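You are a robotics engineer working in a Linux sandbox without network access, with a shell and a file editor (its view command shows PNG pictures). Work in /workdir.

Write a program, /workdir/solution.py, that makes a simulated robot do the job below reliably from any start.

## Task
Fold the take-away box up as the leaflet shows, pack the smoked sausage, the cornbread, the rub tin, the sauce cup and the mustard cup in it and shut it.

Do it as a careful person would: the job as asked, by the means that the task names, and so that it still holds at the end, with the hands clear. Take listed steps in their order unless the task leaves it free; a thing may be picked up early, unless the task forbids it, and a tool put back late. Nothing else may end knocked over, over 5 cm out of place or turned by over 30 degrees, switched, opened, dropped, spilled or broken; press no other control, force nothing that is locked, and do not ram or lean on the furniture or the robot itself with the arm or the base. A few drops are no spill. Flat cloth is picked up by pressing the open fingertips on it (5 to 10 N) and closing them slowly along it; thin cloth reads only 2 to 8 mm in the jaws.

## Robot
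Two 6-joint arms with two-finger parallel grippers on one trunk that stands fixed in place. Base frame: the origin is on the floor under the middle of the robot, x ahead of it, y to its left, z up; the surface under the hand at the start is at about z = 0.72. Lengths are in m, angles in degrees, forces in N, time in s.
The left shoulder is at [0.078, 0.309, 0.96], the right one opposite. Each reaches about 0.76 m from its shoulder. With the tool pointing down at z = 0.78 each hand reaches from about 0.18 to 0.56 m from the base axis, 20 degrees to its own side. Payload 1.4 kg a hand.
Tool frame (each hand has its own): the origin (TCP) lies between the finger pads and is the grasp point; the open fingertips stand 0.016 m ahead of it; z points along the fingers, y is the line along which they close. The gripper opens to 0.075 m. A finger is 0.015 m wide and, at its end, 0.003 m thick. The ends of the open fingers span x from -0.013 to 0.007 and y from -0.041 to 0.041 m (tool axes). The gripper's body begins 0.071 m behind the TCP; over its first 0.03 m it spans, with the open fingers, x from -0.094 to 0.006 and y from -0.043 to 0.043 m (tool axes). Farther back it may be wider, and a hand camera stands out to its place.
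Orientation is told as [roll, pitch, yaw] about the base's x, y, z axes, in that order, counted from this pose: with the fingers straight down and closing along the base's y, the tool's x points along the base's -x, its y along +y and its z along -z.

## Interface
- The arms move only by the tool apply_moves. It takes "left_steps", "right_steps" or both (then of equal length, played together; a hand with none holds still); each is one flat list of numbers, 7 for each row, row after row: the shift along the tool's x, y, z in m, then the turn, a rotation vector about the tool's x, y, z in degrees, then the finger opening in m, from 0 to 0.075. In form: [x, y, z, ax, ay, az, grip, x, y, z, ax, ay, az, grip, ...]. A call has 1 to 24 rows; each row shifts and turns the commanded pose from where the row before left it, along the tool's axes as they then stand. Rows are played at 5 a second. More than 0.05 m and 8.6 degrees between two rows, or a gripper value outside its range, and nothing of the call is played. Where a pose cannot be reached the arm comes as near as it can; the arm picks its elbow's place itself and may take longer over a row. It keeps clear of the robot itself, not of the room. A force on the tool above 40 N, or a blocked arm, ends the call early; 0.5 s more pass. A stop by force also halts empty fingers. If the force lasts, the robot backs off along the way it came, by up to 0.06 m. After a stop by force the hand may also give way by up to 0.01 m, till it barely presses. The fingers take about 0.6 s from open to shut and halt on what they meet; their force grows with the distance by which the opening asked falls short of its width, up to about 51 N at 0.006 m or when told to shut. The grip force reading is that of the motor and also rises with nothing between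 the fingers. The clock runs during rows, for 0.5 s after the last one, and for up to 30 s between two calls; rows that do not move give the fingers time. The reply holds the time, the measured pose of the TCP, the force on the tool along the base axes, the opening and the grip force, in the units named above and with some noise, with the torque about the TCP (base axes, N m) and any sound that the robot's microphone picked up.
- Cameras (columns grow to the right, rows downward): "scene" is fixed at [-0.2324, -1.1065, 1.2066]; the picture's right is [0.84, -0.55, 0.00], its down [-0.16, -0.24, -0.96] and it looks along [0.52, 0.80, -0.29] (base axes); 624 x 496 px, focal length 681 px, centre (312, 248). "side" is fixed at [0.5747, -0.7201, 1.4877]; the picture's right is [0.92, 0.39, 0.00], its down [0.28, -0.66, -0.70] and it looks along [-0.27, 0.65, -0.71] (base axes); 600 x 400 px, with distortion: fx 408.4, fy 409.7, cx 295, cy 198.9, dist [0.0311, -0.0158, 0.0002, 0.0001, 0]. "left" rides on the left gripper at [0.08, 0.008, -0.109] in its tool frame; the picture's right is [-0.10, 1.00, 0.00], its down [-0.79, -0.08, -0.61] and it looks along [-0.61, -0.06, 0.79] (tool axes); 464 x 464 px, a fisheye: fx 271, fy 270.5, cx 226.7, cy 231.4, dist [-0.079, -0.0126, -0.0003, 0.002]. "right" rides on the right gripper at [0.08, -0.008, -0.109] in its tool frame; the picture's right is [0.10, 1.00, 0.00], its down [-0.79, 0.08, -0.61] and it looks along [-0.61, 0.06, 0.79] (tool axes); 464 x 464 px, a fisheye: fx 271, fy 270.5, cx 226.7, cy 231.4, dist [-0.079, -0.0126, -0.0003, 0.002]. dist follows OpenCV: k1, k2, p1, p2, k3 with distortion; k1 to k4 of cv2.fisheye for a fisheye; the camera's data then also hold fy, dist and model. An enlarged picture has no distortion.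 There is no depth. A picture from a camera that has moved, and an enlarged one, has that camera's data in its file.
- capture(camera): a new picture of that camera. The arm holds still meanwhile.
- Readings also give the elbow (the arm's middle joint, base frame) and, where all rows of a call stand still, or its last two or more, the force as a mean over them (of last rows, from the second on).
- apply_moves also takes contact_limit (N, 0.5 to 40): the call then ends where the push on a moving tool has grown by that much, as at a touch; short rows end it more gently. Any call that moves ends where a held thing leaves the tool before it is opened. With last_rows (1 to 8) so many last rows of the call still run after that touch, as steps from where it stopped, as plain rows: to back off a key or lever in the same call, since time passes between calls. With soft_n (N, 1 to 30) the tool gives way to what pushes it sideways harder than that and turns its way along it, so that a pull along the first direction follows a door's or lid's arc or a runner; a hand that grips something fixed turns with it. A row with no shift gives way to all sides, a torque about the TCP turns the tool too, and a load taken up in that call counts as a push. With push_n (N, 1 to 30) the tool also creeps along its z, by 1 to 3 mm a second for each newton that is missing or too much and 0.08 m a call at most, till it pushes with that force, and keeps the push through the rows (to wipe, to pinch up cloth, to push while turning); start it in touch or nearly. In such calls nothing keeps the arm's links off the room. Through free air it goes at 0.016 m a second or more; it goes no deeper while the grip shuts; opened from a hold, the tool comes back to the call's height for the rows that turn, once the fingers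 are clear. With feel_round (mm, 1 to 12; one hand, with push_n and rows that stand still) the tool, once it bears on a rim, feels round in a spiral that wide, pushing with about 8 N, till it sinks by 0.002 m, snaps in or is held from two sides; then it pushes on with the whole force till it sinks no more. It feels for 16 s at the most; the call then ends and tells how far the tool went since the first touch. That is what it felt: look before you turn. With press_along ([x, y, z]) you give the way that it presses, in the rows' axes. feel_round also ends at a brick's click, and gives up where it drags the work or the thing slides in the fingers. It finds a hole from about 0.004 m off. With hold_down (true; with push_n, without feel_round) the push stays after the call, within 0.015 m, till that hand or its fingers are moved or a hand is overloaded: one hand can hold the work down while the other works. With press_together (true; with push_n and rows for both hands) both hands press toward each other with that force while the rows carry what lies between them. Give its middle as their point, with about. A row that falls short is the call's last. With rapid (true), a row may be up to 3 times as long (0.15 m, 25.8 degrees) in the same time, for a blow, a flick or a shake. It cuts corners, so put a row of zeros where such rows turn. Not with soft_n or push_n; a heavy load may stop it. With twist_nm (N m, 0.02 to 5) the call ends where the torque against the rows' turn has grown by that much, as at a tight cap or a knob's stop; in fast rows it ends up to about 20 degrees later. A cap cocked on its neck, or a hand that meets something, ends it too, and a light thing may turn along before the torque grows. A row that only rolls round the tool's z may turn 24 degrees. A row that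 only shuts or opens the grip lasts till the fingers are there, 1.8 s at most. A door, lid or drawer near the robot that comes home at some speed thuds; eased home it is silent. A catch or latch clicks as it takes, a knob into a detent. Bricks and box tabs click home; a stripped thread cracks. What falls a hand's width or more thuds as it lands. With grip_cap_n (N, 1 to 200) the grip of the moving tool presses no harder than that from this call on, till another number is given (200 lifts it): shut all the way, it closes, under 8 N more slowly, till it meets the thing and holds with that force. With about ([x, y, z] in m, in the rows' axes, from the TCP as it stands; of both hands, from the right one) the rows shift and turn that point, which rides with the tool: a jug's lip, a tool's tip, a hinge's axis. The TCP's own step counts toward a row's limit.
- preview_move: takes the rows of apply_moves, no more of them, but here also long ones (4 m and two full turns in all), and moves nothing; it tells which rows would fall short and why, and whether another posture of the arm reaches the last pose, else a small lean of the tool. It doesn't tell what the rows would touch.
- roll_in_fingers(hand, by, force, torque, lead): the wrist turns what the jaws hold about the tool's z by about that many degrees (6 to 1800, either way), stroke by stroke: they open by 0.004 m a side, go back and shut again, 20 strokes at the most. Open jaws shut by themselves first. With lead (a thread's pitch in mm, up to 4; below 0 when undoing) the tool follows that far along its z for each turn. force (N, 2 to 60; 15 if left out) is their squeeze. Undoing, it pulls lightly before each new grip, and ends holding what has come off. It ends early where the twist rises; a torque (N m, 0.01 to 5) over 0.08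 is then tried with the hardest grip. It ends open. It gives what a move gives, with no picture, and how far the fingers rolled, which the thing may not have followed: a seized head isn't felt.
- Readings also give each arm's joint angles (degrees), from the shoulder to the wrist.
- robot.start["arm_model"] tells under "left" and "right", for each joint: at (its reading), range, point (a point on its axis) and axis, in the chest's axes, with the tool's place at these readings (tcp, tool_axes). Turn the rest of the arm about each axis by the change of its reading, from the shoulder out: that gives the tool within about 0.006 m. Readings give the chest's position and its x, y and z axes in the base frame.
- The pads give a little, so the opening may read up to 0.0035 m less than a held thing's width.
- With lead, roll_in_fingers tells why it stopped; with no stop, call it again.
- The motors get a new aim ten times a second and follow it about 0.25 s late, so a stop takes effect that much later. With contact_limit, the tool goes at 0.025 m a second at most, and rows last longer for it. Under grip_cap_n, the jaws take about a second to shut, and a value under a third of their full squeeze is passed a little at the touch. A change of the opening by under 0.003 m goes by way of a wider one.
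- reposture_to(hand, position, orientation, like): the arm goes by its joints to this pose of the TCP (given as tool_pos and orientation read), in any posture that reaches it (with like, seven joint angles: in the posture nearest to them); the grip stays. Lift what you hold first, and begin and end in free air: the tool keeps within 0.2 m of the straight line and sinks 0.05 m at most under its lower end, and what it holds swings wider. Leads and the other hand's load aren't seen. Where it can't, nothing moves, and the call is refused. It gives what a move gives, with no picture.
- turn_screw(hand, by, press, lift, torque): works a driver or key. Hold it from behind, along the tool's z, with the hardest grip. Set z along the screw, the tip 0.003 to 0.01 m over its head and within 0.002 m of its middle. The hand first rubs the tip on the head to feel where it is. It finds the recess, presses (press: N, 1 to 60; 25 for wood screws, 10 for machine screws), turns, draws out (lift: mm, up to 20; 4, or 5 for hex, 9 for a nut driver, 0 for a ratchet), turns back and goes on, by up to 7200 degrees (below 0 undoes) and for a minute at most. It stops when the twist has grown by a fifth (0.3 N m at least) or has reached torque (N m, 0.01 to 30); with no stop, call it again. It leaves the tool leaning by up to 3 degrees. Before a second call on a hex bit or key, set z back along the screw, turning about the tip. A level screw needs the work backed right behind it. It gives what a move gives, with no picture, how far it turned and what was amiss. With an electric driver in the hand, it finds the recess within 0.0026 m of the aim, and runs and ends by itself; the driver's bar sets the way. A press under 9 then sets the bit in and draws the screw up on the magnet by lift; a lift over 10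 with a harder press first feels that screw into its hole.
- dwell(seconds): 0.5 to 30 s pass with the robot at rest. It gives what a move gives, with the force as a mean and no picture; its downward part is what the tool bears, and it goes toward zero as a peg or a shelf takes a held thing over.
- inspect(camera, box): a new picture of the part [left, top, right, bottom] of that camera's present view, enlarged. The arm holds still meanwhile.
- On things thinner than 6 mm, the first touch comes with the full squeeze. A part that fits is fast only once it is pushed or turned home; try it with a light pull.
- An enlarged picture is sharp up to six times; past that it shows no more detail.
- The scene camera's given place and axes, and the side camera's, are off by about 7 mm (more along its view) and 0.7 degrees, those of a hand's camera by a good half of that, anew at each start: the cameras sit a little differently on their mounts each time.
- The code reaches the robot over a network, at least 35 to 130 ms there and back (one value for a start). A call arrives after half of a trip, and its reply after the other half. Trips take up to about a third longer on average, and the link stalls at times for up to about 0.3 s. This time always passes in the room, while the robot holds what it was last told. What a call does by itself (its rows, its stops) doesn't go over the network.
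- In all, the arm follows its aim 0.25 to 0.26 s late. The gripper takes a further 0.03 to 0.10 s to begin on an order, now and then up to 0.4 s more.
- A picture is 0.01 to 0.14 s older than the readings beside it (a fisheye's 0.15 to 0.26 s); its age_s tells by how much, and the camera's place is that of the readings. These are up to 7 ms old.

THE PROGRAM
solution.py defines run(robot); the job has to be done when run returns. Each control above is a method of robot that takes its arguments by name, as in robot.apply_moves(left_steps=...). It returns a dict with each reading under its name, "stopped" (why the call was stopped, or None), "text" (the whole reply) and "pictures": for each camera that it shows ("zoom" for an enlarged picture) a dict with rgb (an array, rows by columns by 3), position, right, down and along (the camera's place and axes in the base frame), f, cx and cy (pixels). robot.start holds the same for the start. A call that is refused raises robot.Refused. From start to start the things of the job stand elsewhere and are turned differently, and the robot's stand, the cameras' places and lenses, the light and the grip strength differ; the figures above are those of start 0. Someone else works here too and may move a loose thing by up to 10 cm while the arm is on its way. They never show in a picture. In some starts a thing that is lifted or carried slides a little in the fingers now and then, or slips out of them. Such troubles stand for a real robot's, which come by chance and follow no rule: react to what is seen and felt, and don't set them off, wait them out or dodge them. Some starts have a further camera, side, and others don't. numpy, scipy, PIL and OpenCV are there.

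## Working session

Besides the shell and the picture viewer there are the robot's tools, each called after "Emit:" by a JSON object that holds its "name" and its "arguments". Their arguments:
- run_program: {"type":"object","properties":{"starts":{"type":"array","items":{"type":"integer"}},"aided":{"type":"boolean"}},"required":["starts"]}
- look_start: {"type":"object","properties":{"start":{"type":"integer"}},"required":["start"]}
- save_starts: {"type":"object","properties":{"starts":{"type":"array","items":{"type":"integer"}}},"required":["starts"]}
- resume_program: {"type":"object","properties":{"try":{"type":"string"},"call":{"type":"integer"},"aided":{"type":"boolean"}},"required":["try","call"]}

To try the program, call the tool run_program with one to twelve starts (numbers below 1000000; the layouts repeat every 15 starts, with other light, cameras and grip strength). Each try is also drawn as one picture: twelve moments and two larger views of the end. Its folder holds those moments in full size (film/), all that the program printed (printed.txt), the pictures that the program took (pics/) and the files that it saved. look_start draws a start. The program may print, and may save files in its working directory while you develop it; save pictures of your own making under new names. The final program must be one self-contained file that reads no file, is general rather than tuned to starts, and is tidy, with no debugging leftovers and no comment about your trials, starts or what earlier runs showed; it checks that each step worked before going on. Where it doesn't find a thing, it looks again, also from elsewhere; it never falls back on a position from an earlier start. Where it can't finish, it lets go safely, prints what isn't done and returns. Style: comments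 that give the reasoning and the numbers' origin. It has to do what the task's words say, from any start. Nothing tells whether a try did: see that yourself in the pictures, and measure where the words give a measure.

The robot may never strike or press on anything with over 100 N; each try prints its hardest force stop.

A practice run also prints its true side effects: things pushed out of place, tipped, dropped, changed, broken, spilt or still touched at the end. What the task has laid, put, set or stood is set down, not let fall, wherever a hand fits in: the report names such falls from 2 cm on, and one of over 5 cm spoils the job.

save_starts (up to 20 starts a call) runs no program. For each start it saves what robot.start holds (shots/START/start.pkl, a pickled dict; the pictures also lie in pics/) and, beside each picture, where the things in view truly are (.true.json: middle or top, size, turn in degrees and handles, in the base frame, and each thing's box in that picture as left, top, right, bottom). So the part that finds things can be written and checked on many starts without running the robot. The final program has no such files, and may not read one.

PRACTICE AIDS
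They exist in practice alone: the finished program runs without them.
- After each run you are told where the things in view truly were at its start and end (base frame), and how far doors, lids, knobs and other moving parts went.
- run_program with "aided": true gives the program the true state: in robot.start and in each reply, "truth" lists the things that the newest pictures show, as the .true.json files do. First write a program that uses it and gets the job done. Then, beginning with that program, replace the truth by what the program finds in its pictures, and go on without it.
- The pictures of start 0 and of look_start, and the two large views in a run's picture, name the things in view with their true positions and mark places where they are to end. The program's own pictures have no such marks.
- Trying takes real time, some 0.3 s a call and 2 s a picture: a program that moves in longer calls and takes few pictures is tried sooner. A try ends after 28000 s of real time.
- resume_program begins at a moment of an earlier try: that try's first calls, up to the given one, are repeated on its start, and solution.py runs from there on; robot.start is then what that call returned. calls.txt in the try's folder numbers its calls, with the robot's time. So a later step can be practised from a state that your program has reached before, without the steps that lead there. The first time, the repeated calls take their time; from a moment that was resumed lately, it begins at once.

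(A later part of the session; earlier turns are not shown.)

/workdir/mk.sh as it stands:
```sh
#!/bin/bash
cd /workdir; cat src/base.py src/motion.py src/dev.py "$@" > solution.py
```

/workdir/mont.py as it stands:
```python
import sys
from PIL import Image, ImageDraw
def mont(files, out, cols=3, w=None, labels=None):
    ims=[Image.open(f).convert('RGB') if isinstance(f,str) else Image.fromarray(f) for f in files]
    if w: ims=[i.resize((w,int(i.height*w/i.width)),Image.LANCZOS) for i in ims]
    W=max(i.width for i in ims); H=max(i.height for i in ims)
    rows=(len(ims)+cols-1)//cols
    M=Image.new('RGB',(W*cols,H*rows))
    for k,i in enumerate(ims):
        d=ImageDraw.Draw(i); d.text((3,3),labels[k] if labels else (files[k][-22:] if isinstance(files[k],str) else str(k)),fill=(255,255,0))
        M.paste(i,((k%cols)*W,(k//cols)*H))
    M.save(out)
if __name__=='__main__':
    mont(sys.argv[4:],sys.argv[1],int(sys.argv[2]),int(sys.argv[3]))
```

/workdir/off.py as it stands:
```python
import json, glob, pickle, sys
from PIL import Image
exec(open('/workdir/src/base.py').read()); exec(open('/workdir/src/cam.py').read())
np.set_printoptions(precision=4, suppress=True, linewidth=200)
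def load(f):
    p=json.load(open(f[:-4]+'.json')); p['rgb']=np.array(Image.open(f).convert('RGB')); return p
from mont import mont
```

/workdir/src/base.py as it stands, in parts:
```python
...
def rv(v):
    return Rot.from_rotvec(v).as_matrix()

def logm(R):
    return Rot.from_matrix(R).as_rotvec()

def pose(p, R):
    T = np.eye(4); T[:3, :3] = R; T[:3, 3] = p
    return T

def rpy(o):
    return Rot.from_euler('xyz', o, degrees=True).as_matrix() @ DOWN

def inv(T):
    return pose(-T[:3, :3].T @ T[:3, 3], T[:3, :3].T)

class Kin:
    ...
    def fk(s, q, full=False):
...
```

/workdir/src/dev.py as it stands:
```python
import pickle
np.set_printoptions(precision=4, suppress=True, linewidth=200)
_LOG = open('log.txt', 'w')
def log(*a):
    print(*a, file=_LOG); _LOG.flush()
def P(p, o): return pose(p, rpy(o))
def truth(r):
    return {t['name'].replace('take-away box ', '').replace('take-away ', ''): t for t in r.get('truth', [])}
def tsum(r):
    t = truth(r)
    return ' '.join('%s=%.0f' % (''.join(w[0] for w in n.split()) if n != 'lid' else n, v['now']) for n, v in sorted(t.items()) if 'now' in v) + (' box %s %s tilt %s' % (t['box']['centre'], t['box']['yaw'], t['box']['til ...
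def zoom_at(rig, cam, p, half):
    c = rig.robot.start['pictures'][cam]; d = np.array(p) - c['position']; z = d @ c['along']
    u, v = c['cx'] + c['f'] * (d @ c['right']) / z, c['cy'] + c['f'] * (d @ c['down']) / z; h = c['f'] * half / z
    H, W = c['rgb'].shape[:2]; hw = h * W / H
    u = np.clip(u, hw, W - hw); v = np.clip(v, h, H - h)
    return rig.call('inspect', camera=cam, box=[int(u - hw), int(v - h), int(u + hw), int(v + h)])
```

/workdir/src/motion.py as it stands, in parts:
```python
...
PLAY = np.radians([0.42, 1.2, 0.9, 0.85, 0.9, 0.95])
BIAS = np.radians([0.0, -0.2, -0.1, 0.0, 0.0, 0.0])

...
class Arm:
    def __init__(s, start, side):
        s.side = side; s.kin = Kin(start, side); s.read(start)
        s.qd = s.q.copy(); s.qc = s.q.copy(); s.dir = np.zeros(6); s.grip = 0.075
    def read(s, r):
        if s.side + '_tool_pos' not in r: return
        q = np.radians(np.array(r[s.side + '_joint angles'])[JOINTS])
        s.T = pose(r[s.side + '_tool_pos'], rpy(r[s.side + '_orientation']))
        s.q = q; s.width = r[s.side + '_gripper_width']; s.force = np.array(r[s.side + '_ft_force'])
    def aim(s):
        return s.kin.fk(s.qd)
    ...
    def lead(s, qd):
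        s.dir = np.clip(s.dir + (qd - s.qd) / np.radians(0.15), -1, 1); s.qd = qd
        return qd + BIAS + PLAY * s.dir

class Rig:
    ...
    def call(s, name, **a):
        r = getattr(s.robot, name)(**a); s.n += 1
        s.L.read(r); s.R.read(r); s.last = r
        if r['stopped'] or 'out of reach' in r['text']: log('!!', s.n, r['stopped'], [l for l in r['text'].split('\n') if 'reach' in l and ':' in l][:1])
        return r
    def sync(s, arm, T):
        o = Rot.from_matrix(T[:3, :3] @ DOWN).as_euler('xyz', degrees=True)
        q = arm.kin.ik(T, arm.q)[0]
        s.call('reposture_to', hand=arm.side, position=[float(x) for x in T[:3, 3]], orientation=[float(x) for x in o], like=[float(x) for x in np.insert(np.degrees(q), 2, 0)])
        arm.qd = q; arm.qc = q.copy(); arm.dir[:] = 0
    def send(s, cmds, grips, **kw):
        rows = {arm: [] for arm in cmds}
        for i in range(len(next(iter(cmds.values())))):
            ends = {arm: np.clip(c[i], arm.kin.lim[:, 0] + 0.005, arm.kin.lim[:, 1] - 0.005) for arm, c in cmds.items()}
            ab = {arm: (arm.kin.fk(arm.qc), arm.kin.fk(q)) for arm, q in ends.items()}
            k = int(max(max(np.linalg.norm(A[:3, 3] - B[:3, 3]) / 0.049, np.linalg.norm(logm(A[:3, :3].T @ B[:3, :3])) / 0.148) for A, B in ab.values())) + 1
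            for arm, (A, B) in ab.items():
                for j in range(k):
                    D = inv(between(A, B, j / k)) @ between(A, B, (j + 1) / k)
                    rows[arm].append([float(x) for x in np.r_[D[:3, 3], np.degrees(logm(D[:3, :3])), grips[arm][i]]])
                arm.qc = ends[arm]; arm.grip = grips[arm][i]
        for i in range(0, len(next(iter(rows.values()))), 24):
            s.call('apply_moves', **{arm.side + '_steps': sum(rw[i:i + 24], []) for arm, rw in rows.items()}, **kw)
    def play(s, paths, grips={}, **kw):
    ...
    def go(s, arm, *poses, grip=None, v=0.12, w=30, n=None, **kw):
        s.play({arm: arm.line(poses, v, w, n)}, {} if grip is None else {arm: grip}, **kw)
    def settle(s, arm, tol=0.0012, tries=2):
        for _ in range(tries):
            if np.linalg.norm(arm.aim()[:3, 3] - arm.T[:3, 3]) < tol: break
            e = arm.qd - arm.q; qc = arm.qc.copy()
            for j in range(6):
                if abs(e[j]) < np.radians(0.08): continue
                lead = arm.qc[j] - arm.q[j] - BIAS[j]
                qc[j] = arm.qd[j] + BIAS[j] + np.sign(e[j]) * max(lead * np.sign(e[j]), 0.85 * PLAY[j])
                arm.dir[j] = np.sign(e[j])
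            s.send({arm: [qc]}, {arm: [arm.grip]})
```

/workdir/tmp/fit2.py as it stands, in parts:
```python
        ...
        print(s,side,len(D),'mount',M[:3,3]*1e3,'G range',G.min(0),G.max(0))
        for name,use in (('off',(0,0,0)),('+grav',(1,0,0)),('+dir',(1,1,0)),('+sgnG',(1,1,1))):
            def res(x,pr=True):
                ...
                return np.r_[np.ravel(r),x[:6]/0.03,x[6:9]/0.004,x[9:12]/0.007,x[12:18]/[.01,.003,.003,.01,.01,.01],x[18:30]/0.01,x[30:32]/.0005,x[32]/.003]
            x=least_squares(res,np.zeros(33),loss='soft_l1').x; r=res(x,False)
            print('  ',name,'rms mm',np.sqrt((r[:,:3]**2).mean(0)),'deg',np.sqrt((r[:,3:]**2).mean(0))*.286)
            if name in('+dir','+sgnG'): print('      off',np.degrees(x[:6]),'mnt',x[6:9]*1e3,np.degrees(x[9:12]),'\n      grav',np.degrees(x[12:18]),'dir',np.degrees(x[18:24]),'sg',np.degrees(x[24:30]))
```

```bash
cd /workdir
python3 - <<'EOF'
s=open('tmp/fit2.py').read()
s=s.replace("(('off',(0,0,0)),('+grav',(1,0,0)),('+dir',(1,1,0)),('+sgnG',(1,1,1)))","(('+dir',(0,1,0)),)").replace("loss='soft_l1'","loss='cauchy',f_scale=2")
s=s.replace("print('  ',name,'rms mm',np.sqrt((r[:,:3]**2).mean(0)),'deg',np.sqrt((r[:,3:]**2).mean(0))*.286)","print('  med',np.median(abs(r),0),B[:3,3],np.degrees(logm(B[:3,:3])))")
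open('tmp/fit3.py','w').write(s)
s=open('src/motion.py').read()
s=s.replace("BIAS = np","SLACK = np.radians([0.22, 0.11, 0.0, 0.09, 0.19, 0.2])\nBIAS = np")
s=s.replace("s.side = side; s.kin = Kin(start, side); s.read(start)\n        s.qd = s.q.copy(); s.qc = s.q.copy();","s.side = side; s.kin = Kin(start, side); s.off = np.zeros(6); s.qc = s.kin.at.copy(); s.read(start)\n        s.qd = s.q.copy();")
s=s.replace("""        s.T = pose(r[s.side + '_tool_pos'], rpy(r[s.side + '_orientation']))
        s.q = q;""","""        s.qr = q; s.q = q + s.off - SLACK * np.clip((s.qc - q) / np.radians(0.4), -1, 1); s.T = s.kin.fk(s.q)
       """)
s=s.replace("return qd + BIAS + PLAY * s.dir","return qd - s.off + BIAS + (PLAY + SLACK) * s.dir")
s=s.replace("""            s.call('apply_moves', **{arm.side + '_steps': sum(""","""            s.call('apply_moves', **{arm.side + '_steps': sum(""")
s=s.replace("arm.qd = q; arm.qc = q.copy(); arm.dir[:] = 0","arm.qd = q + arm.off; arm.qc = q.copy(); arm.dir[:] = 0; arm.read(s.last)")
s=s.replace("lead = arm.qc[j] - arm.q[j] - BIAS[j]","lead = arm.qc[j] + arm.off[j] - arm.q[j] - BIAS[j]")
s=s.replace("qc[j] = arm.qd[j] + BIAS[j] + np.sign(e[j]) * max(lead * np.sign(e[j]), 0.85 * PLAY[j])","qc[j] = arm.qd[j] - arm.off[j] + BIAS[j] + np.sign(e[j]) * max(lead * np.sign(e[j]), 0.85 * PLAY[j] + SLACK[j])")
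open('src/motion.py','w').write(s)
EOF
python3 tmp/fit3.py | grep -v grav
cat >> src/dev.py <<'EOF'
def unit(v):
    v = np.asarray(v, float); return v / np.linalg.norm(v)
def axes(z, y):
    z = unit(z); y = unit(np.asarray(y) - z * (z @ y))
    return np.array([np.cross(y, z), y, z]).T
def tip(B, p, R, at=(0, 0, 0.016)):
    return B @ pose(np.asarray(p) - R @ at, R)
def state(rig, B, tag=''):
    o = []
    for a in (rig.L, rig.R):
        T = inv(B) @ a.T; D = inv(B) @ a.aim()
        o.append('%s tip %s e %s F %s w%.0f' % (a.side[0], np.round((T[:3, 3] + 0.016 * T[:3, 2]) * 1e3).astype(int), np.round((T[:3, 3] - D[:3, 3]) * 1e3).astype(int), np.round(B[:3, :3].T @ a.force).astype(int), a.width * 1e3))
    log(rig.n, tag, '|', *o, '|', tsum(rig.last), *[l for l in rig.last['text'].split('\n') if 'sound' in l or 'click' in l or 'heard' in l])
EOF
```

```text
5 right 30 mount [  79.85   -7.4  -109.41] G range [ 0.    7.79  4.47 -0.12 -0.2  -0.  ] [ 0.   12.61  5.59  1.03  0.39  0.  ]
  med [0.82 0.92 1.06 0.57 0.63 0.43] [ 0.45 -0.02  0.72] [  -0.     -0.   -175.19]
      off [-0.38  0.81  0.08  1.16  0.01 -0.18] mnt [ 2.76  3.59 -7.4 ] [ 0.06 -0.43 -0.07] 
5 left 28 mount [  79.78    7.7  -109.62] G range [ 0.    7.02  4.15 -0.16 -0.18 -0.  ] [ 0.   12.59  5.53  0.9   0.34  0.  ]
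  med [0.72 0.91 1.3  0.81 1.3  0.5 ] [ 0.45 -0.02  0.72] [  -0.     -0.   -175.19]
      off [-0.8  -0.34  1.51  1.82 -0.41 -0.89] mnt [-1.11 -1.99 -2.25] [0.32 0.01 0.08] 
7 right 27 mount [  79.86   -8.49 -109.8 ] G range [ 0.    7.09  4.35 -0.06 -0.2  -0.  ] [ 0.   12.59  5.52  1.04  0.39  0.  ]
  med [0.6  0.55 0.69 0.42 0.65 0.51] [ 0.42 -0.01  0.72] [  -0.     -0.   -178.71]
      off [-0.42  0.3   0.43 -0.92 -1.14 -1.06] mnt [ 2.98 -0.75 -2.39] [ 0.18 -0.31 -0.03] 
7 left 30 mount [  80.38    7.68 -109.75] G range [ 0.    6.43  4.45 -0.34 -0.09 -0.  ] [ 0.   12.01  5.71  1.11  0.39  0.  ]
  med [0.71 0.56 1.62 0.86 0.99 0.56] [ 0.42 -0.01  0.72] [  -0.     -0.   -178.71]
      off [-0.43 -0.28  1.18 -0.91 -1.07  4.09] mnt [-1.75 -0.67  0.62] [-0.25  0.17 -0.07] 
```

```bash
cd /workdir; cat > e5.py <<'EOF'
def setup5(robot):
    rig=Rig(robot); L,R=rig.L,rig.R
    R.off=np.radians([-0.38,0.81,0.08,1.16,0.01,-0.18]); L.off=np.radians([-0.8,-0.34,1.51,1.82,-0.41,-0.89])
    rig.sync(L,P([0.33,0.2,0.92],[0,0,0])); rig.sync(R,P([0.33,-0.25,0.92],[0,0,0]))
    return rig,L,R,pose([0.45,-0.016,0.72],rv([0,0,np.radians(-175.2)]))
def RZ(a): return rv([0,0,np.radians(a)])
def RY(a): return rv([0,np.radians(a),0])
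def RX(a): return rv([np.radians(a),0,0])
D0=np.diag([1.,-1,-1])  # default hand in a box frame of yaw 180
EOF
cat > t4.py <<'EOF'
def run(robot):
    rig,L,R,B=setup5(robot)
    snap=lambda: zoom_at(rig,'scene',B[:3,3]+[-0.05,0,0.04],0.12)
    RL=RX(-20)@RZ(-30)@D0
    RL=RX(25)@RZ(-30)@D0
    rig.go(L,tip(B,[0.02,-0.05,0.05],RL),grip=0); state(rig,B)
    for z in (0.01,0.003,-0.003,-0.009): rig.go(L,tip(B,[0.02,-0.05,z],RL),v=0.05); state(rig,B,'hold %g'%z)
    def f(x,z,t,y=0.05):
        Rr=RY(t)@RZ(90)@D0
        return tip(B,[x,y,z],Rr,at=(0,0.0375*np.sign(Rr[0,1]),0.016))
    t=20
    rig.go(R,f(0.165,0.05,t)); rig.settle(R); state(rig,B); log(B[:3,:3].T@R.T[:3,:3])
    for z in (0.008,0.002,-0.004): rig.go(R,f(0.165,z,t),v=0.05); state(rig,B,'down %g'%z)
    snap()
    for x in (0.155,0.145): rig.go(R,f(x,-0.003,t),v=0.03); state(rig,B,'in %g'%x)
    for x,z in ((0.145,0.003),(0.144,0.01),(0.142,0.02)): rig.go(R,f(x,z,t),v=0.03); state(rig,B,'up %g'%z)
    snap(); state(rig,B)
    rig.go(R,f(0.125,0.015,t),v=0.03); state(rig,B,'push'); snap(); state(rig,B)
    rig.go(R,f(0.16,0.015,t),v=0.03); state(rig,B,'back'); rig.call('dwell',seconds=3); state(rig,B); snap()
EOF
./mk.sh e5.py t4.py; cat > last.sh <<'EOF'
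#!/bin/bash
cd /workdir; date; d=$(ls -d runs/* | tail -1); cat $d/log.txt | cut -c1-230 | tail -${1:-70}; ls $d/pics/*zoom.png >/dev/null 2>&1 && python3 mont.py tmp/a.png ${2:-3} ${3:-480} $d/pics/*zoom.png
EOF
chmod +x last.sh
```

```text
(no output)
```

Emit:
{"name": "run_program", "arguments": {"starts": [5], "aided": true}}

```text
start 5: the program ran to its end; ended at 29 s after 25 calls; force stops 0; side effects: sampler is still touched; picture: runs/008_start5/film.png
truly, at the start (base frame, m): take-away box middle [0.45, -0.016, 0.721], turned -175.0 degrees; smoked sausage middle [0.361, 0.318, 0.739], turned 168.0 degrees; take-away box inside top [0.45, -0.018, 0.723], turned -175.0 degrees; cornbread middle [0.479, 0.293, 0.741], turned 78.0 degrees; rub tin middle [0.501, -0.447, 0.739], turned -97.0 degrees; sauce cup middle [0.332, -0.426, 0.742], turned -97.0 degrees; mustard cup middle [0.416, -0.437, 0.742], turned -97.0 degrees; take-away box right lid wing middle [0.352, -0.255, 0.721], turned to 0.0 degrees (shut 90.0, open 0.0); take-away box lid flap middle [0.478, -0.347, 0.721], turned to 0.0 degrees (shut 90.0, open 0.0); take-away box lid middle [0.469, -0.242, 0.721], turned to 0.0 degrees (shut 90.0, open 0.0); sauce board middle [0.416, -0.437, 0.724], turned -97.0 degrees; take-away box right front ear middle [0.313, 0.087, 0.721], turned to -0.0 degrees (shut 90.0, open 0.0); take-away box right back ear middle [0.332, -0.142, 0.721], turned to 0.0 degrees (shut 90.0, open 0.0); take-away box right side middle [0.322, -0.027, 0.721], turned to 0.0 degrees (shut 90.0, open 0.0); take-away box back wall middle [0.46, -0.132, 0.721], turned to -0.0 degrees (shut 90.0, open 0.0); take-away box left lid wing middle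 [0.587, -0.235, 0.721], turned to 0.0 degrees (shut 90.0, open 0.0)
truly, at the end (base frame, m): take-away box middle [0.451, -0.017, 0.721], turned -175.0 degrees; smoked sausage middle [0.361, 0.318, 0.739], turned 168.0 degrees; take-away box inside top [0.452, -0.019, 0.723], turned -175.0 degrees; cornbread middle [0.479, 0.293, 0.741], turned 78.0 degrees; rub tin middle [0.501, -0.447, 0.739], turned -97.0 degrees; sauce cup middle [0.332, -0.426, 0.742], turned -97.0 degrees; mustard cup middle [0.416, -0.437, 0.742], turned -97.0 degrees; take-away box right side middle [0.324, -0.03, 0.722], turned to 0.0 degrees (shut 90.0, open 0.0); take-away box front wall middle [0.44, 0.098, 0.722], turned to 0.0 degrees (shut 90.0, open 0.0); take-away box right back ear middle [0.335, -0.144, 0.722], turned to 0.0 degrees (shut 90.0, open 0.0); take-away box wall top middle [0.438, 0.128, 0.722], turned to -0.0 degrees (shut 90.0, open 0.0); take-away box inner wall middle [0.435, 0.157, 0.722], turned to -0.0 degrees (shut 90.0, open 0.0); take-away box right front ear middle [0.313, 0.085, 0.722], turned to 0.0 degrees (shut 90.0, open 0.0); take-away box left side middle [0.579, -0.005, 0.722], turned to 0.0 degrees (shut 90.0, open 0.0); take-away box back wall middle [0.462, -0.133, 0.721], turned to 0.0 degrees (shut 90.0, open 0.0); take-away box left front ear middle [0.568, 0.109, 0.722], turned to 0.0 degrees (shut 90.0, open 0.0)
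truly, parts that move: take-away box right lid wing turns from 90 (shut) to 0 (open) degrees: 0 at the start, 0 to 0 on the way, 0 at the end; take-away box lid flap turns from 90 (shut) to 0 (open) degrees: 0 at the start, 0 to 0 on the way, 0 at the end; take-away box lid turns from 90 (shut) to 0 (open) degrees: 0 at the start, 0 to 0 on the way, 0 at the end; take-away box right front ear turns from 90 (shut) to 0 (open) degrees: -0 at the start, -0 to -0 on the way, 0 at the end; take-away box right back ear turns from 90 (shut) to 0 (open) degrees: 0 at the start, 0 to 0 on the way, 0 at the end; take-away box right side turns from 90 (shut) to 0 (open) degrees: 0 at the start, 0 to 0 on the way, 0 at the end; take-away box back wall turns from 90 (shut) to 0 (open) degrees: -0 at the start, -0 to -0 on the way, 0 at the end; take-away box left lid wing turns from 90 (shut) to 0 (open) degrees: 0 at the start, 0 to 0 on the way, 0 at the end
```

```bash
cd /workdir; ./last.sh 70 2
```

```text
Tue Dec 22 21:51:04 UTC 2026
3  | l tip [ 21 -51  51] e [ 1 -1  1] F [ 3 -2  0] w0 r tip [146 224 180] e [ 0 -1 -1] F [-2  0  0] w75 | bw=-0 fw=-0 iw=-0 lfe=-0 ls=0 rfe=-0 rlw=0 rs=0 wt=-0 box [0.45, -0.016, 0.721] -175.0 tilt 0
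4 hold 0.01 | l tip [ 21 -49  12] e [1 1 2] F [ 0 -1  1] w0 r tip [146 224 180] e [ 0 -1 -1] F [-2  0  0] w75 | bw=-0 fw=-0 iw=-0 lfe=-0 ls=0 rfe=-0 rlw=0 rs=0 wt=-0 box [0.45, -0.016, 0.721] -175.0 tilt 0
5 hold 0.003 | l tip [ 21 -49   6] e [1 1 3] F [-1 -1  0] w0 r tip [146 224 180] e [ 0 -1 -1] F [-2  0  0] w75 | bw=-0 fw=-0 iw=-0 lfe=-0 ls=0 rfe=-0 rlw=0 rs=0 wt=-0 box [0.45, -0.016, 0.721] -175.0 tilt 0
6 hold -0.003 | l tip [ 20 -48   4] e [0 2 7] F [ 1 -1  3] w0 r tip [146 224 180] e [ 0 -1 -1] F [-2  1  1] w75 | bw=0 fw=0 iw=-0 lfe=0 ls=0 rfe=0 rlw=0 rs=0 wt=-0 box [0.45, -0.016, 0.721] -175.0 tilt 0
7 hold -0.009 | l tip [ 20 -48   4] e [ 0  2 13] F [ 2 -3  6] w0 r tip [146 224 180] e [ 0 -1 -1] F [-2  0  0] w75 | bw=0 fw=0 iw=-0 lfe=0 ls=0 rfe=0 rlw=0 rs=0 wt=0 box [0.45, -0.016, 0.721] -175.0 tilt 0
10  | l tip [ 20 -48   3] e [ 0  1 12] F [ 1 -4  7] w0 r tip [127  50  63] e [-2  0  0] F [2 1 0] w75 | bw=0 fw=0 iw=-0 lfe=0 ls=0 rbe=0 rfe=0 rs=0 wt=-0 box [0.45, -0.017, 0.721] -175.0 tilt 0
[[-0.0038  0.9383 -0.3459]
 [ 1.      0.003  -0.0028]
 [-0.0016 -0.3459 -0.9383]]
11 down 0.008 | l tip [ 20 -48   3] e [ 0  1 12] F [ 2 -3  8] w0 r tip [131  53  21] e [1 3 0] F [1 0 1] w75 | bw=0 fw=0 iw=-0 lfe=0 ls=0 rbe=0 rfe=0 rs=0 wt=-0 box [0.45, -0.017, 0.721] -175.0 tilt 0
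12 down 0.002 | l tip [ 20 -48   4] e [ 0  2 13] F [ 2 -3  7] w0 r tip [129  52  16] e [0 2 1] F [ 0 -1  1] w75 | bw=0 fw=0 iw=-0 lfe=0 ls=0 rbe=0 rfe=0 rs=0 wt=-0 box [0.45, -0.017, 0.721] -175.0 tilt 0
13 down -0.004 | l tip [ 20 -48   4] e [ 0  2 12] F [ 2 -3  7] w0 r tip [129  51  14] e [-1  1  5] F [1 0 7] w75 | bw=0 fw=0 iw=-0 lfe=0 ls=0 rbe=0 rfe=0 rs=0 wt=-0 box [0.45, -0.017, 0.721] -175.0 tilt 0
15 in 0.155 | l tip [ 20 -48   3] e [ 0  1 12] F [ 1 -3  8] w0 r tip [127  52  13] e [7 2 3] F [4 0 5] w75 | bw=0 fw=0 iw=-0 lfe=0 ls=0 rbe=0 rfe=0 rs=0 wt=-0 box [0.45, -0.017, 0.721] -175.0 tilt 0
16 in 0.145 | l tip [ 20 -48   3] e [ 0  1 12] F [ 1 -3  7] w0 r tip [127  51  11] e [16  1  1] F [6 1 7] w75 | bw=0 fw=0 iw=-0 lfe=0 ls=0 rbe=0 rfe=0 rs=0 wt=-0 box [0.45, -0.017, 0.721] -175.0 tilt 0
17 up 0.003 | l tip [ 20 -47   3] e [ 0  3 12] F [ 1 -2  6] w0 r tip [124  53  11] e [13  3 -4] F [ 1 -1 -2] w75 | bw=0 fw=0 iw=-0 lfe=0 ls=0 rbe=0 rfe=0 rs=0 wt=-0 box [0.451, -0.017, 0.721] -175.0 tilt 0
18 up 0.01 | l tip [ 20 -47   3] e [ 0  3 12] F [ 2 -3  7] w0 r tip [118  50  20] e [ 8  0 -3] F [ 0  0 -2] w75 | bw=0 fw=0 iw=-0 lfe=0 ls=0 rbe=0 rfe=0 rs=0 wt=-0 box [0.451, -0.017, 0.721] -175.0 tilt 0
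19 up 0.02 | l tip [ 20 -47   3] e [ 0  3 12] F [ 2 -2  7] w0 r tip [110  45  31] e [ 3 -4 -2] F [ 1  1 -1] w75 | bw=0 fw=0 iw=-0 lfe=0 ls=0 rbe=0 rfe=0 rs=0 wt=-0 box [0.451, -0.017, 0.721] -175.0 tilt 0
20  | l tip [ 20 -47   3] e [ 0  3 12] F [ 2 -2  7] w0 r tip [110  45  31] e [ 3 -4 -2] F [ 1  1 -1] w75 | bw=0 fw=0 iw=-0 lfe=0 ls=0 rbe=0 rfe=0 rs=0 wt=-0 box [0.451, -0.017, 0.721] -175.0 tilt 0
21 push | l tip [ 20 -47   3] e [ 0  3 12] F [ 1 -3  7] w0 r tip [93 45 28] e [ 3 -4  1] F [2 1 1] w75 | bw=0 fw=0 iw=-0 lfe=0 ls=0 rbe=0 rfe=0 rs=0 wt=-0 box [0.451, -0.017, 0.721] -175.0 tilt 0
22  | l tip [ 20 -47   3] e [ 0  3 12] F [ 1 -3  7] w0 r tip [93 45 28] e [ 3 -4  1] F [2 1 1] w75 | bw=0 fw=0 iw=-0 lfe=0 ls=0 rbe=0 rfe=0 rs=0 wt=-0 box [0.451, -0.017, 0.721] -175.0 tilt 0
23 back | l tip [ 19 -47   4] e [-1  3 13] F [ 2 -3  8] w0 r tip [127  52  27] e [ 2  2 -1] F [-1 -3 -1] w75 | bw=0 fw=0 iw=-0 lfe=0 ls=0 rbe=0 rfe=0 rs=0 wt=-0 box [0.451, -0.017, 0.721] -175.0 tilt 0
24  | l tip [ 20 -47   4] e [-1  3 13] F [ 1 -3  7] w0 r tip [126  51  27] e [2 1 0] F [-1 -2 -3] w75 | bw=0 fw=0 iw=-0 lfe=0 ls=0 rbe=0 rfe=0 rs=0 wt=-0 box [0.451, -0.017, 0.721] -175.0 tilt 0
```

View /workdir/tmp/a.png

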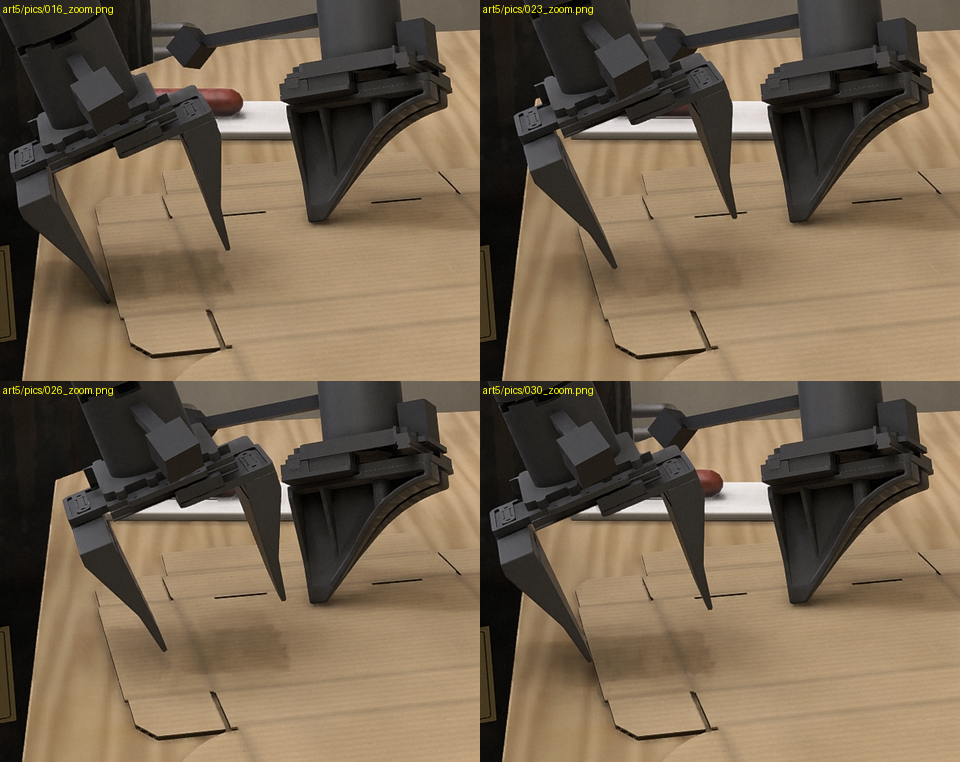

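```bash
cd /workdir
python3 - <<'EOF'
s=open('src/dev.py').read()
a=s.index("def state(")
s=s[:a]+'''def state(rig, B, tag='', arms=None):
    o = []; mm = lambda v: ','.join('%.0f' % (x * 1e3) for x in v)
    for a in arms or (rig.L, rig.R):
        T = inv(B) @ a.T; D = inv(B) @ a.aim(); c = T[:3, 3] + 0.016 * T[:3, 2]; h = T[:3, 1] * a.width / 2
        o.append('%s %s e %s F %s w%.0f' % (a.side[0], mm(c) if a.width < .01 else mm(c - h) + '/' + mm(c + h), mm(c - D[:3, 3] - 0.016 * D[:3, 2]), mm(B[:3, :3].T @ a.force / 1e3), a.width * 1e3))
    log(rig.n, tag, '|', *o, '|', tsum(rig.last), *[l for l in rig.last['text'].split('\\n') if 'sound' in l or 'click' in l or 'heard' in l])
'''
s=s.replace("if 'now' in v)","if abs(v.get('now',0))>.6)").replace("' box %s %s tilt %s' % (t['box']['centre'], t['box']['yaw'], t['box']['tilt'])","' B %.3f %.3f %.3f %.0f t%.0f' % (*t['box']['centre'], t['box']['yaw'], t['box']['tilt'])")
open('src/dev.py','w').write(s)
EOF
cat > t4.py <<'EOF'
def run(robot):
    rig,L,R,B=setup5(robot)
    snap=lambda y=0: zoom_at(rig,'scene',B[:3,3]+[-0.06,y,0.03],0.09)
    S=lambda t='': state(rig,B,t,[R])
    # pinch on the near wing
    def g(xi,z,t,w,y=0.245):
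        Rr=RY(t)@RZ(90)@D0
        return tip(B,[xi,y,z],Rr,at=(0,-w/2*np.sign(Rr[0,1]),0.016))
    rig.go(R,g(0.075,0.03,2,.075)); rig.settle(R); S()
    rig.go(R,g(0.075,-0.004,2,.075),v=0.05); S('down'); snap(-.22)
    rig.go(R,g(0.075,-0.004,2,.075),grip=0.063,n=4); S('pinch')
    for t,w in ((-4,.061),(-10,.059),(-16,.056),(-22,.05),(-22,.04)):
        rig.go(R,g(0.08,-0.004,t,w),grip=w,n=3); S('roll %g'%t)
    snap(-.22)
    rig.go(R,g(0.08,0.08,-10,.075),grip=.075); S('free')
    b=truth(rig.last)['box']; B=pose([*b['centre'][:2],.72],RZ(b['yaw']-.2))
    RL=RX(25)@RZ(-30)@D0
    rig.go(L,tip(B,[0.0,-0.05,0.05],RL),grip=0); rig.go(L,tip(B,[0.0,-0.05,-0.009],RL),v=0.05)
    def f(x,z,t,y=0.05):
        Rr=RY(t)@RZ(90)@D0
        return tip(B,[x,y,z],Rr,at=(0,0.0375*np.sign(Rr[0,1]),0.016))
    t=15
    rig.go(R,f(0.16,0.03,t)); rig.settle(R); S(); snap()
    rig.go(R,f(0.16,0.000,t),v=0.04); S('down')
    for x in (0.152,0.144,0.136): rig.go(R,f(x,0.0,t),v=0.03); S('in %g'%x)
    for x,z in ((0.136,0.004),(0.136,0.008),(0.136,0.012),(0.136,0.02)): rig.go(R,f(x,z,t),v=0.03); S('up %g'%z)
    snap()
    # drag
    rig.go(R,f(0.17,0.03,t)); rig.go(R,f(0.159,0.01,t),f(0.159,-0.003,t),v=0.04); S('down')
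    for x in (0.01,0.02,0.03): rig.go(L,tip(B,[x,-0.05,-0.009],RL),v=0.03); state(rig,B,'drag')
    for x,z in ((0.152,0.0),(0.148,0.004),(0.146,0.008),(0.144,0.012),(0.14,0.02)): rig.go(R,f(x,z,t),v=0.03); S('up %g'%z)
    snap()
EOF
./mk.sh e5.py t4.py
```

```text
(no output)
```

Emit:
{"name": "run_program", "arguments": {"starts": [5], "aided": true}}

```text
start 5: the program ran to its end; ended at 44 s after 41 calls; force stops 0; side effects: sampler is still touched; picture: runs/009_start5/film.png
truly, at the start (base frame, m): take-away box middle [0.45, -0.016, 0.721], turned -175.0 degrees; smoked sausage middle [0.361, 0.318, 0.739], turned 168.0 degrees; take-away box inside top [0.45, -0.018, 0.723], turned -175.0 degrees; cornbread middle [0.479, 0.293, 0.741], turned 78.0 degrees; rub tin middle [0.501, -0.447, 0.739], turned -97.0 degrees; sauce cup middle [0.332, -0.426, 0.742], turned -97.0 degrees; mustard cup middle [0.416, -0.437, 0.742], turned -97.0 degrees; take-away box right lid wing middle [0.352, -0.255, 0.721], turned to 0.0 degrees (shut 90.0, open 0.0); take-away box lid flap middle [0.478, -0.347, 0.721], turned to 0.0 degrees (shut 90.0, open 0.0); take-away box lid middle [0.469, -0.242, 0.721], turned to 0.0 degrees (shut 90.0, open 0.0); sauce board middle [0.416, -0.437, 0.724], turned -97.0 degrees; take-away box right front ear middle [0.313, 0.087, 0.721], turned to -0.0 degrees (shut 90.0, open 0.0); take-away box right back ear middle [0.332, -0.142, 0.721], turned to 0.0 degrees (shut 90.0, open 0.0); take-away box right side middle [0.322, -0.027, 0.721], turned to 0.0 degrees (shut 90.0, open 0.0); take-away box back wall middle [0.46, -0.132, 0.721], turned to -0.0 degrees (shut 90.0, open 0.0); take-away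 box left lid wing middle [0.587, -0.235, 0.721], turned to 0.0 degrees (shut 90.0, open 0.0)
truly, at the end (base frame, m): take-away box middle [0.455, -0.02, 0.721], turned -171.0 degrees; smoked sausage middle [0.361, 0.318, 0.739], turned 168.0 degrees; take-away box inside top [0.456, -0.022, 0.723], turned -171.0 degrees; cornbread middle [0.479, 0.293, 0.741], turned 78.0 degrees; rub tin middle [0.501, -0.447, 0.739], turned -97.0 degrees; sauce cup middle [0.332, -0.426, 0.742], turned -97.0 degrees; mustard cup middle [0.416, -0.437, 0.742], turned -97.0 degrees; take-away box right side middle [0.329, -0.04, 0.722], turned to 1.0 degrees (shut 90.0, open 0.0); take-away box front wall middle [0.438, 0.094, 0.722], turned to 0.0 degrees (shut 90.0, open 0.0); take-away box right back ear middle [0.346, -0.154, 0.722], turned to 0.0 degrees (shut 90.0, open 0.0); take-away box wall top middle [0.433, 0.124, 0.722], turned to -0.0 degrees (shut 90.0, open 0.0); take-away box inner wall middle [0.429, 0.153, 0.722], turned to -0.0 degrees (shut 90.0, open 0.0); take-away box left side middle [0.582, -0.001, 0.722], turned to 0.0 degrees (shut 90.0, open 0.0); take-away box left front ear middle [0.564, 0.113, 0.722], turned to 0.0 degrees (shut 90.0, open 0.0); take-away box back wall middle [0.473, -0.135, 0.721], turned to 0.0 degrees (shut 90.0, open 0.0); take-away box right front ear middle [0.311, 0.074, 0.722], turned to 0.0 degrees (shut 90.0, open 0.0)
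truly, parts that move: take-away box right lid wing turns from 90 (shut) to 0 (open) degrees: 0 at the start, 0 to 0.4 on the way, 0.4 at the end; take-away box lid flap turns from 90 (shut) to 0 (open) degrees: 0 at the start, 0 to 0.1 on the way, 0.1 at the end; take-away box lid turns from 90 (shut) to 0 (open) degrees: 0 at the start, -0.2 to 0 on the way, -0.2 at the end; take-away box right front ear turns from 90 (shut) to 0 (open) degrees: -0 at the start, -0 to -0 on the way, 0 at the end; take-away box right back ear turns from 90 (shut) to 0 (open) degrees: 0 at the start, 0 to 0 on the way, 0 at the end; take-away box right side turns from 90 (shut) to 0 (open) degrees: 0 at the start, 0 to 1.1 on the way, 1 at the end; take-away box back wall turns from 90 (shut) to 0 (open) degrees: -0 at the start, -0 to 0.1 on the way, 0 at the end; take-away box left lid wing turns from 90 (shut) to 0 (open) degrees: 0 at the start, 0 to 0 on the way, 0 at the end
```

```bash
cd /workdir; ./last.sh 70 3 420
```

```text
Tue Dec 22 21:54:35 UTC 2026
5  | r 72,245,31/147,246,28 e -3,0,1 F 2,1,-0 w75 |  B 0.450 -0.016 0.721 -175 t0
6 down | r 81,245,-0/156,245,-1 e 6,0,5 F 2,-1,6 w75 |  B 0.450 -0.016 0.722 -175 t0
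8 pinch | r 85,245,-0/148,245,-2 e 4,0,4 F 2,-1,7 w64 |  B 0.451 -0.016 0.722 -175 t0
9 roll -4 | r 80,246,0/141,246,5 e 0,1,4 F 3,-0,3 w61 |  B 0.454 -0.015 0.722 -174 t0
10 roll -10 | r 81,246,-0/138,246,10 e 1,1,4 F 2,0,2 w58 |  B 0.454 -0.015 0.722 -174 t0
11 roll -16 | r 81,246,0/135,245,16 e 1,0,4 F 2,0,3 w56 |  B 0.454 -0.015 0.722 -174 t0
12 roll -22 | r 82,245,0/128,245,19 e 2,0,4 F 2,-1,2 w50 |  B 0.454 -0.015 0.722 -174 t0
13 roll -22 | r 84,246,1/120,246,16 e 4,1,5 F 2,-0,3 w40 |  B 0.455 -0.015 0.722 -174 t0
15 free | r 78,244,82/152,244,95 e -2,-1,2 F -2,0,0 w75 |  B 0.455 -0.015 0.722 -174 t0
20  | r 87,50,50/159,50,31 e -1,0,1 F 0,-1,0 w75 |  B 0.455 -0.016 0.721 -174 t0
22 down | r 89,52,19/162,52,0 e 2,2,0 F -1,-1,0 w75 |  B 0.455 -0.016 0.721 -174 t0
23 in 0.152 | r 87,51,18/160,51,0 e 8,1,-1 F 4,1,1 w75 |  B 0.455 -0.016 0.721 -174 t0
24 in 0.144 | r 84,53,16/158,54,0 e 13,3,-2 F 5,-0,1 w75 |  B 0.457 -0.017 0.721 -173 t0
25 in 0.136 | r 81,55,14/154,56,-0 e 18,6,-3 F 5,2,2 w75 |  B 0.460 -0.017 0.721 -172 t0
26 up 0.004 | r 80,56,14/154,57,-0 e 17,6,-7 F 3,-0,-2 w75 |  B 0.460 -0.018 0.721 -172 t0
27 up 0.008 | r 79,55,17/152,56,3 e 16,6,-7 F 2,1,-1 w75 |  B 0.461 -0.018 0.721 -172 t0
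28 up 0.012 | r 70,50,26/143,50,10 e 6,0,-4 F -0,-2,-1 w75 |  B 0.461 -0.018 0.721 -172 t0
29 up 0.02 | r 66,47,35/139,47,17 e 3,-3,-3 F 0,-1,-2 w75 |  B 0.461 -0.018 0.721 -172 t0
32 down | r 87,51,20/159,51,0 e 0,1,3 F 2,-0,8 w74 |  B 0.461 -0.018 0.721 -172 t0
33 drag | l -1,-43,4 e -11,7,13 F -4,-0,4 w0 r 87,51,20/159,51,0 e 0,1,3 F 1,0,8 w75 |  B 0.461 -0.018 0.721 -172 t0
34 drag | l -1,-42,6 e -21,8,15 F -4,-0,3 w0 r 87,51,20/159,51,0 e 0,1,3 F 1,-1,8 w75 |  B 0.460 -0.019 0.721 -172 t0
35 drag | l 6,-41,5 e -24,9,14 F -4,0,3 w0 r 87,51,20/159,51,0 e 0,1,3 F 1,-1,8 w75 |  B 0.456 -0.020 0.721 -171 t0
36 up 0 | r 86,52,18/159,52,0 e 6,2,-1 F 3,1,0 w75 |  B 0.456 -0.020 0.721 -171 t0
37 up 0.004 | r 86,52,17/158,53,1 e 10,3,-5 F 1,1,-2 w75 | rs=1 B 0.456 -0.020 0.721 -171 t0
38 up 0.008 | r 85,54,19/158,54,3 e 12,4,-7 F 1,1,-1 w75 | rs=1 B 0.456 -0.020 0.721 -171 t0
39 up 0.012 | r 76,49,28/148,49,10 e 4,-1,-3 F 1,-1,-2 w75 | rs=1 B 0.456 -0.020 0.721 -171 t0
40 up 0.02 | r 70,48,36/142,48,18 e 2,-2,-2 F 1,0,-1 w75 | rs=1 B 0.455 -0.020 0.721 -171 t0
```

View /workdir/tmp/a.png

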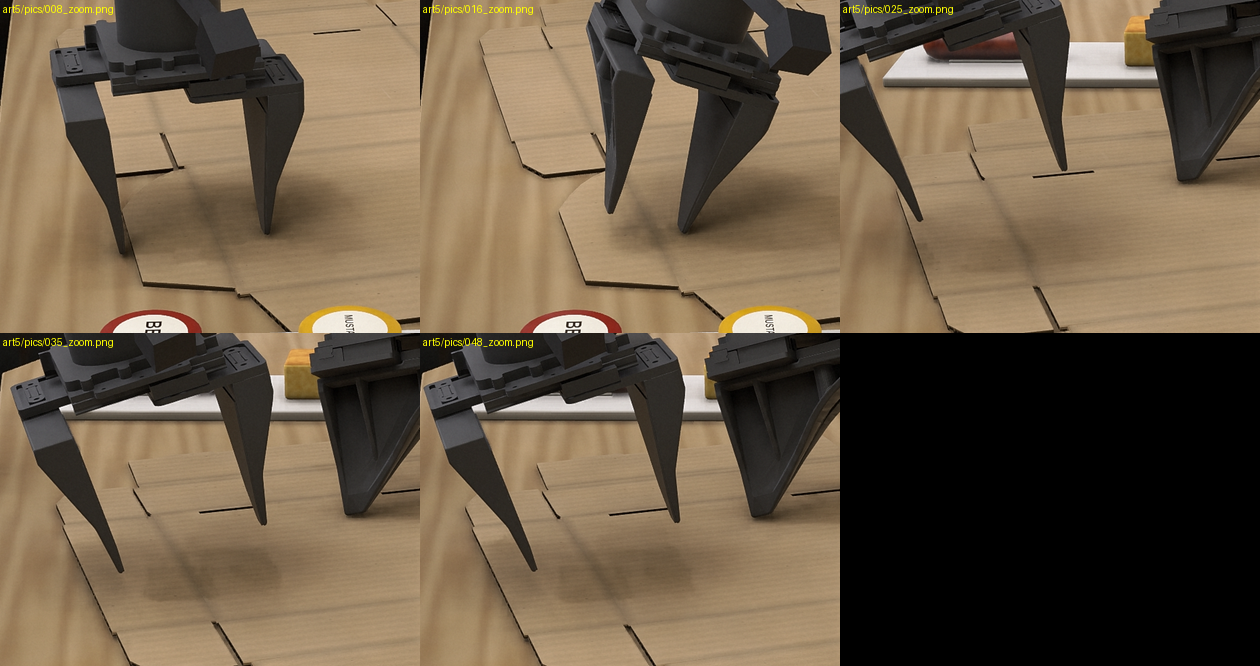

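```bash
cd /workdir; cat > t4.py <<'EOF'
def run(robot):
    rig,L,R,B=setup5(robot)
    snap=lambda: rig.call('capture',camera='left')
    S=lambda t='': state(rig,B,t,[L])
    RR=RX(-25)@RZ(90)@D0
    rig.go(R,tip(B,[0.02,0.06,0.05],RR)); rig.go(R,tip(B,[0.02,0.0,0.02],RR),tip(B,[0.02,0.0,-0.035],RR),v=0.05); state(rig,B,'hold',[R])
    def f(y,z,t):
        Rr=RX(t)@D0
        return tip(B,[0.02,y,z],Rr,at=(0,-0.0375*np.sign(Rr[1,1]),0.016))
    for t in (10,35,58):
        rig.go(L,f(-0.205,0.05,t)); rig.go(L,f(-0.205,0.015,t)); rig.settle(L); S('t=%d'%t)
        rig.go(L,f(-0.205,0.0,t),v=0.04); S('down')
        for y in (-0.19,-0.175,-0.16): rig.go(L,f(y,-0.001,t),v=0.03); S('in %g'%y)
        zoom_at(rig,'side',(B@[0.02,-0.19,0.02,1])[:3],0.07); snap()
        for y,z in ((-0.16,0.004),(-0.16,0.008),(-0.16,0.012),(-0.16,0.02),(-0.16,0.03)): rig.go(L,f(y,z,t),v=0.03); S('up %g'%z)
        zoom_at(rig,'side',(B@[0.02,-0.19,0.02,1])[:3],0.07); snap()
        if truth(rig.last)['inner wall']['now']>5: break
EOF
./mk.sh e5.py t4.py
```

```text
(no output)
```

Emit:
{"name": "run_program", "arguments": {"starts": [5], "aided": true}}

```text
start 5: the program ran to its end; ended at 49 s after 55 calls; force stops 0; side effects: sampler is still touched; picture: runs/010_start5/film.png
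truly, at the start (base frame, m): take-away box middle [0.45, -0.016, 0.721], turned -175.0 degrees; smoked sausage middle [0.361, 0.318, 0.739], turned 168.0 degrees; take-away box inside top [0.45, -0.018, 0.723], turned -175.0 degrees; cornbread middle [0.479, 0.293, 0.741], turned 78.0 degrees; rub tin middle [0.501, -0.447, 0.739], turned -97.0 degrees; sauce cup middle [0.332, -0.426, 0.742], turned -97.0 degrees; mustard cup middle [0.416, -0.437, 0.742], turned -97.0 degrees; take-away box right lid wing middle [0.352, -0.255, 0.721], turned to 0.0 degrees (shut 90.0, open 0.0); take-away box lid flap middle [0.478, -0.347, 0.721], turned to 0.0 degrees (shut 90.0, open 0.0); take-away box lid middle [0.469, -0.242, 0.721], turned to 0.0 degrees (shut 90.0, open 0.0); sauce board middle [0.416, -0.437, 0.724], turned -97.0 degrees; take-away box right front ear middle [0.313, 0.087, 0.721], turned to -0.0 degrees (shut 90.0, open 0.0); take-away box right back ear middle [0.332, -0.142, 0.721], turned to 0.0 degrees (shut 90.0, open 0.0); take-away box right side middle [0.322, -0.027, 0.721], turned to 0.0 degrees (shut 90.0, open 0.0); take-away box back wall middle [0.46, -0.132, 0.721], turned to -0.0 degrees (shut 90.0, open 0.0); take-away box left lid wing middle [0.587, -0.235, 0.721], turned to 0.0 degrees (shut 90.0, open 0.0)
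truly, at the end (base frame, m): take-away box middle [0.453, -0.014, 0.721], turned -175.0 degrees; smoked sausage middle [0.361, 0.318, 0.739], turned 168.0 degrees; take-away box inside top [0.453, -0.015, 0.723], turned -175.0 degrees; cornbread middle [0.481, 0.293, 0.741], turned 78.0 degrees; rub tin middle [0.501, -0.447, 0.739], turned -97.0 degrees; sauce cup middle [0.332, -0.426, 0.742], turned -97.0 degrees; mustard cup middle [0.416, -0.437, 0.742], turned -97.0 degrees; take-away box wall top middle [0.441, 0.132, 0.722], turned to -0.2 degrees (shut 90.0, open 0.0); take-away box inner wall middle [0.439, 0.161, 0.722], turned to 0.2 degrees (shut 90.0, open 0.0); take-away box front wall middle [0.444, 0.102, 0.722], turned to 0.0 degrees (shut 90.0, open 0.0); take-away box back wall middle [0.463, -0.129, 0.721], turned to 0.0 degrees (shut 90.0, open 0.0); take-away box right side middle [0.326, -0.024, 0.722], turned to 0.1 degrees (shut 90.0, open 0.0); take-away box right front ear middle [0.316, 0.091, 0.722], turned to -0.0 degrees (shut 90.0, open 0.0); take-away box left side middle [0.581, -0.003, 0.722], turned to 0.0 degrees (shut 90.0, open 0.0); take-away box right back ear middle [0.335, -0.139, 0.722], turned to 0.1 degrees (shut 90.0, open 0.0); take-away box left front ear middle [0.572, 0.111, 0.722], turned to -0.0 degrees (shut 90.0, open 0.0)
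truly, parts that move: take-away box right lid wing turns from 90 (shut) to 0 (open) degrees: 0 at the start, 0 to 0 on the way, 0 at the end; take-away box lid flap turns from 90 (shut) to 0 (open) degrees: 0 at the start, 0 to 0 on the way, 0 at the end; take-away box lid turns from 90 (shut) to 0 (open) degrees: 0 at the start, 0 to 0 on the way, 0 at the end; take-away box right front ear turns from 90 (shut) to 0 (open) degrees: -0 at the start, -0 to -0 on the way, -0 at the end; take-away box right back ear turns from 90 (shut) to 0 (open) degrees: 0 at the start, 0 to 0.1 on the way, 0.1 at the end; take-away box right side turns from 90 (shut) to 0 (open) degrees: 0 at the start, 0 to 0.1 on the way, 0.1 at the end; take-away box back wall turns from 90 (shut) to 0 (open) degrees: -0 at the start, -0 to -0 on the way, 0 at the end; take-away box left lid wing turns from 90 (shut) to 0 (open) degrees: 0 at the start, 0 to 0 on the way, 0 at the end
```

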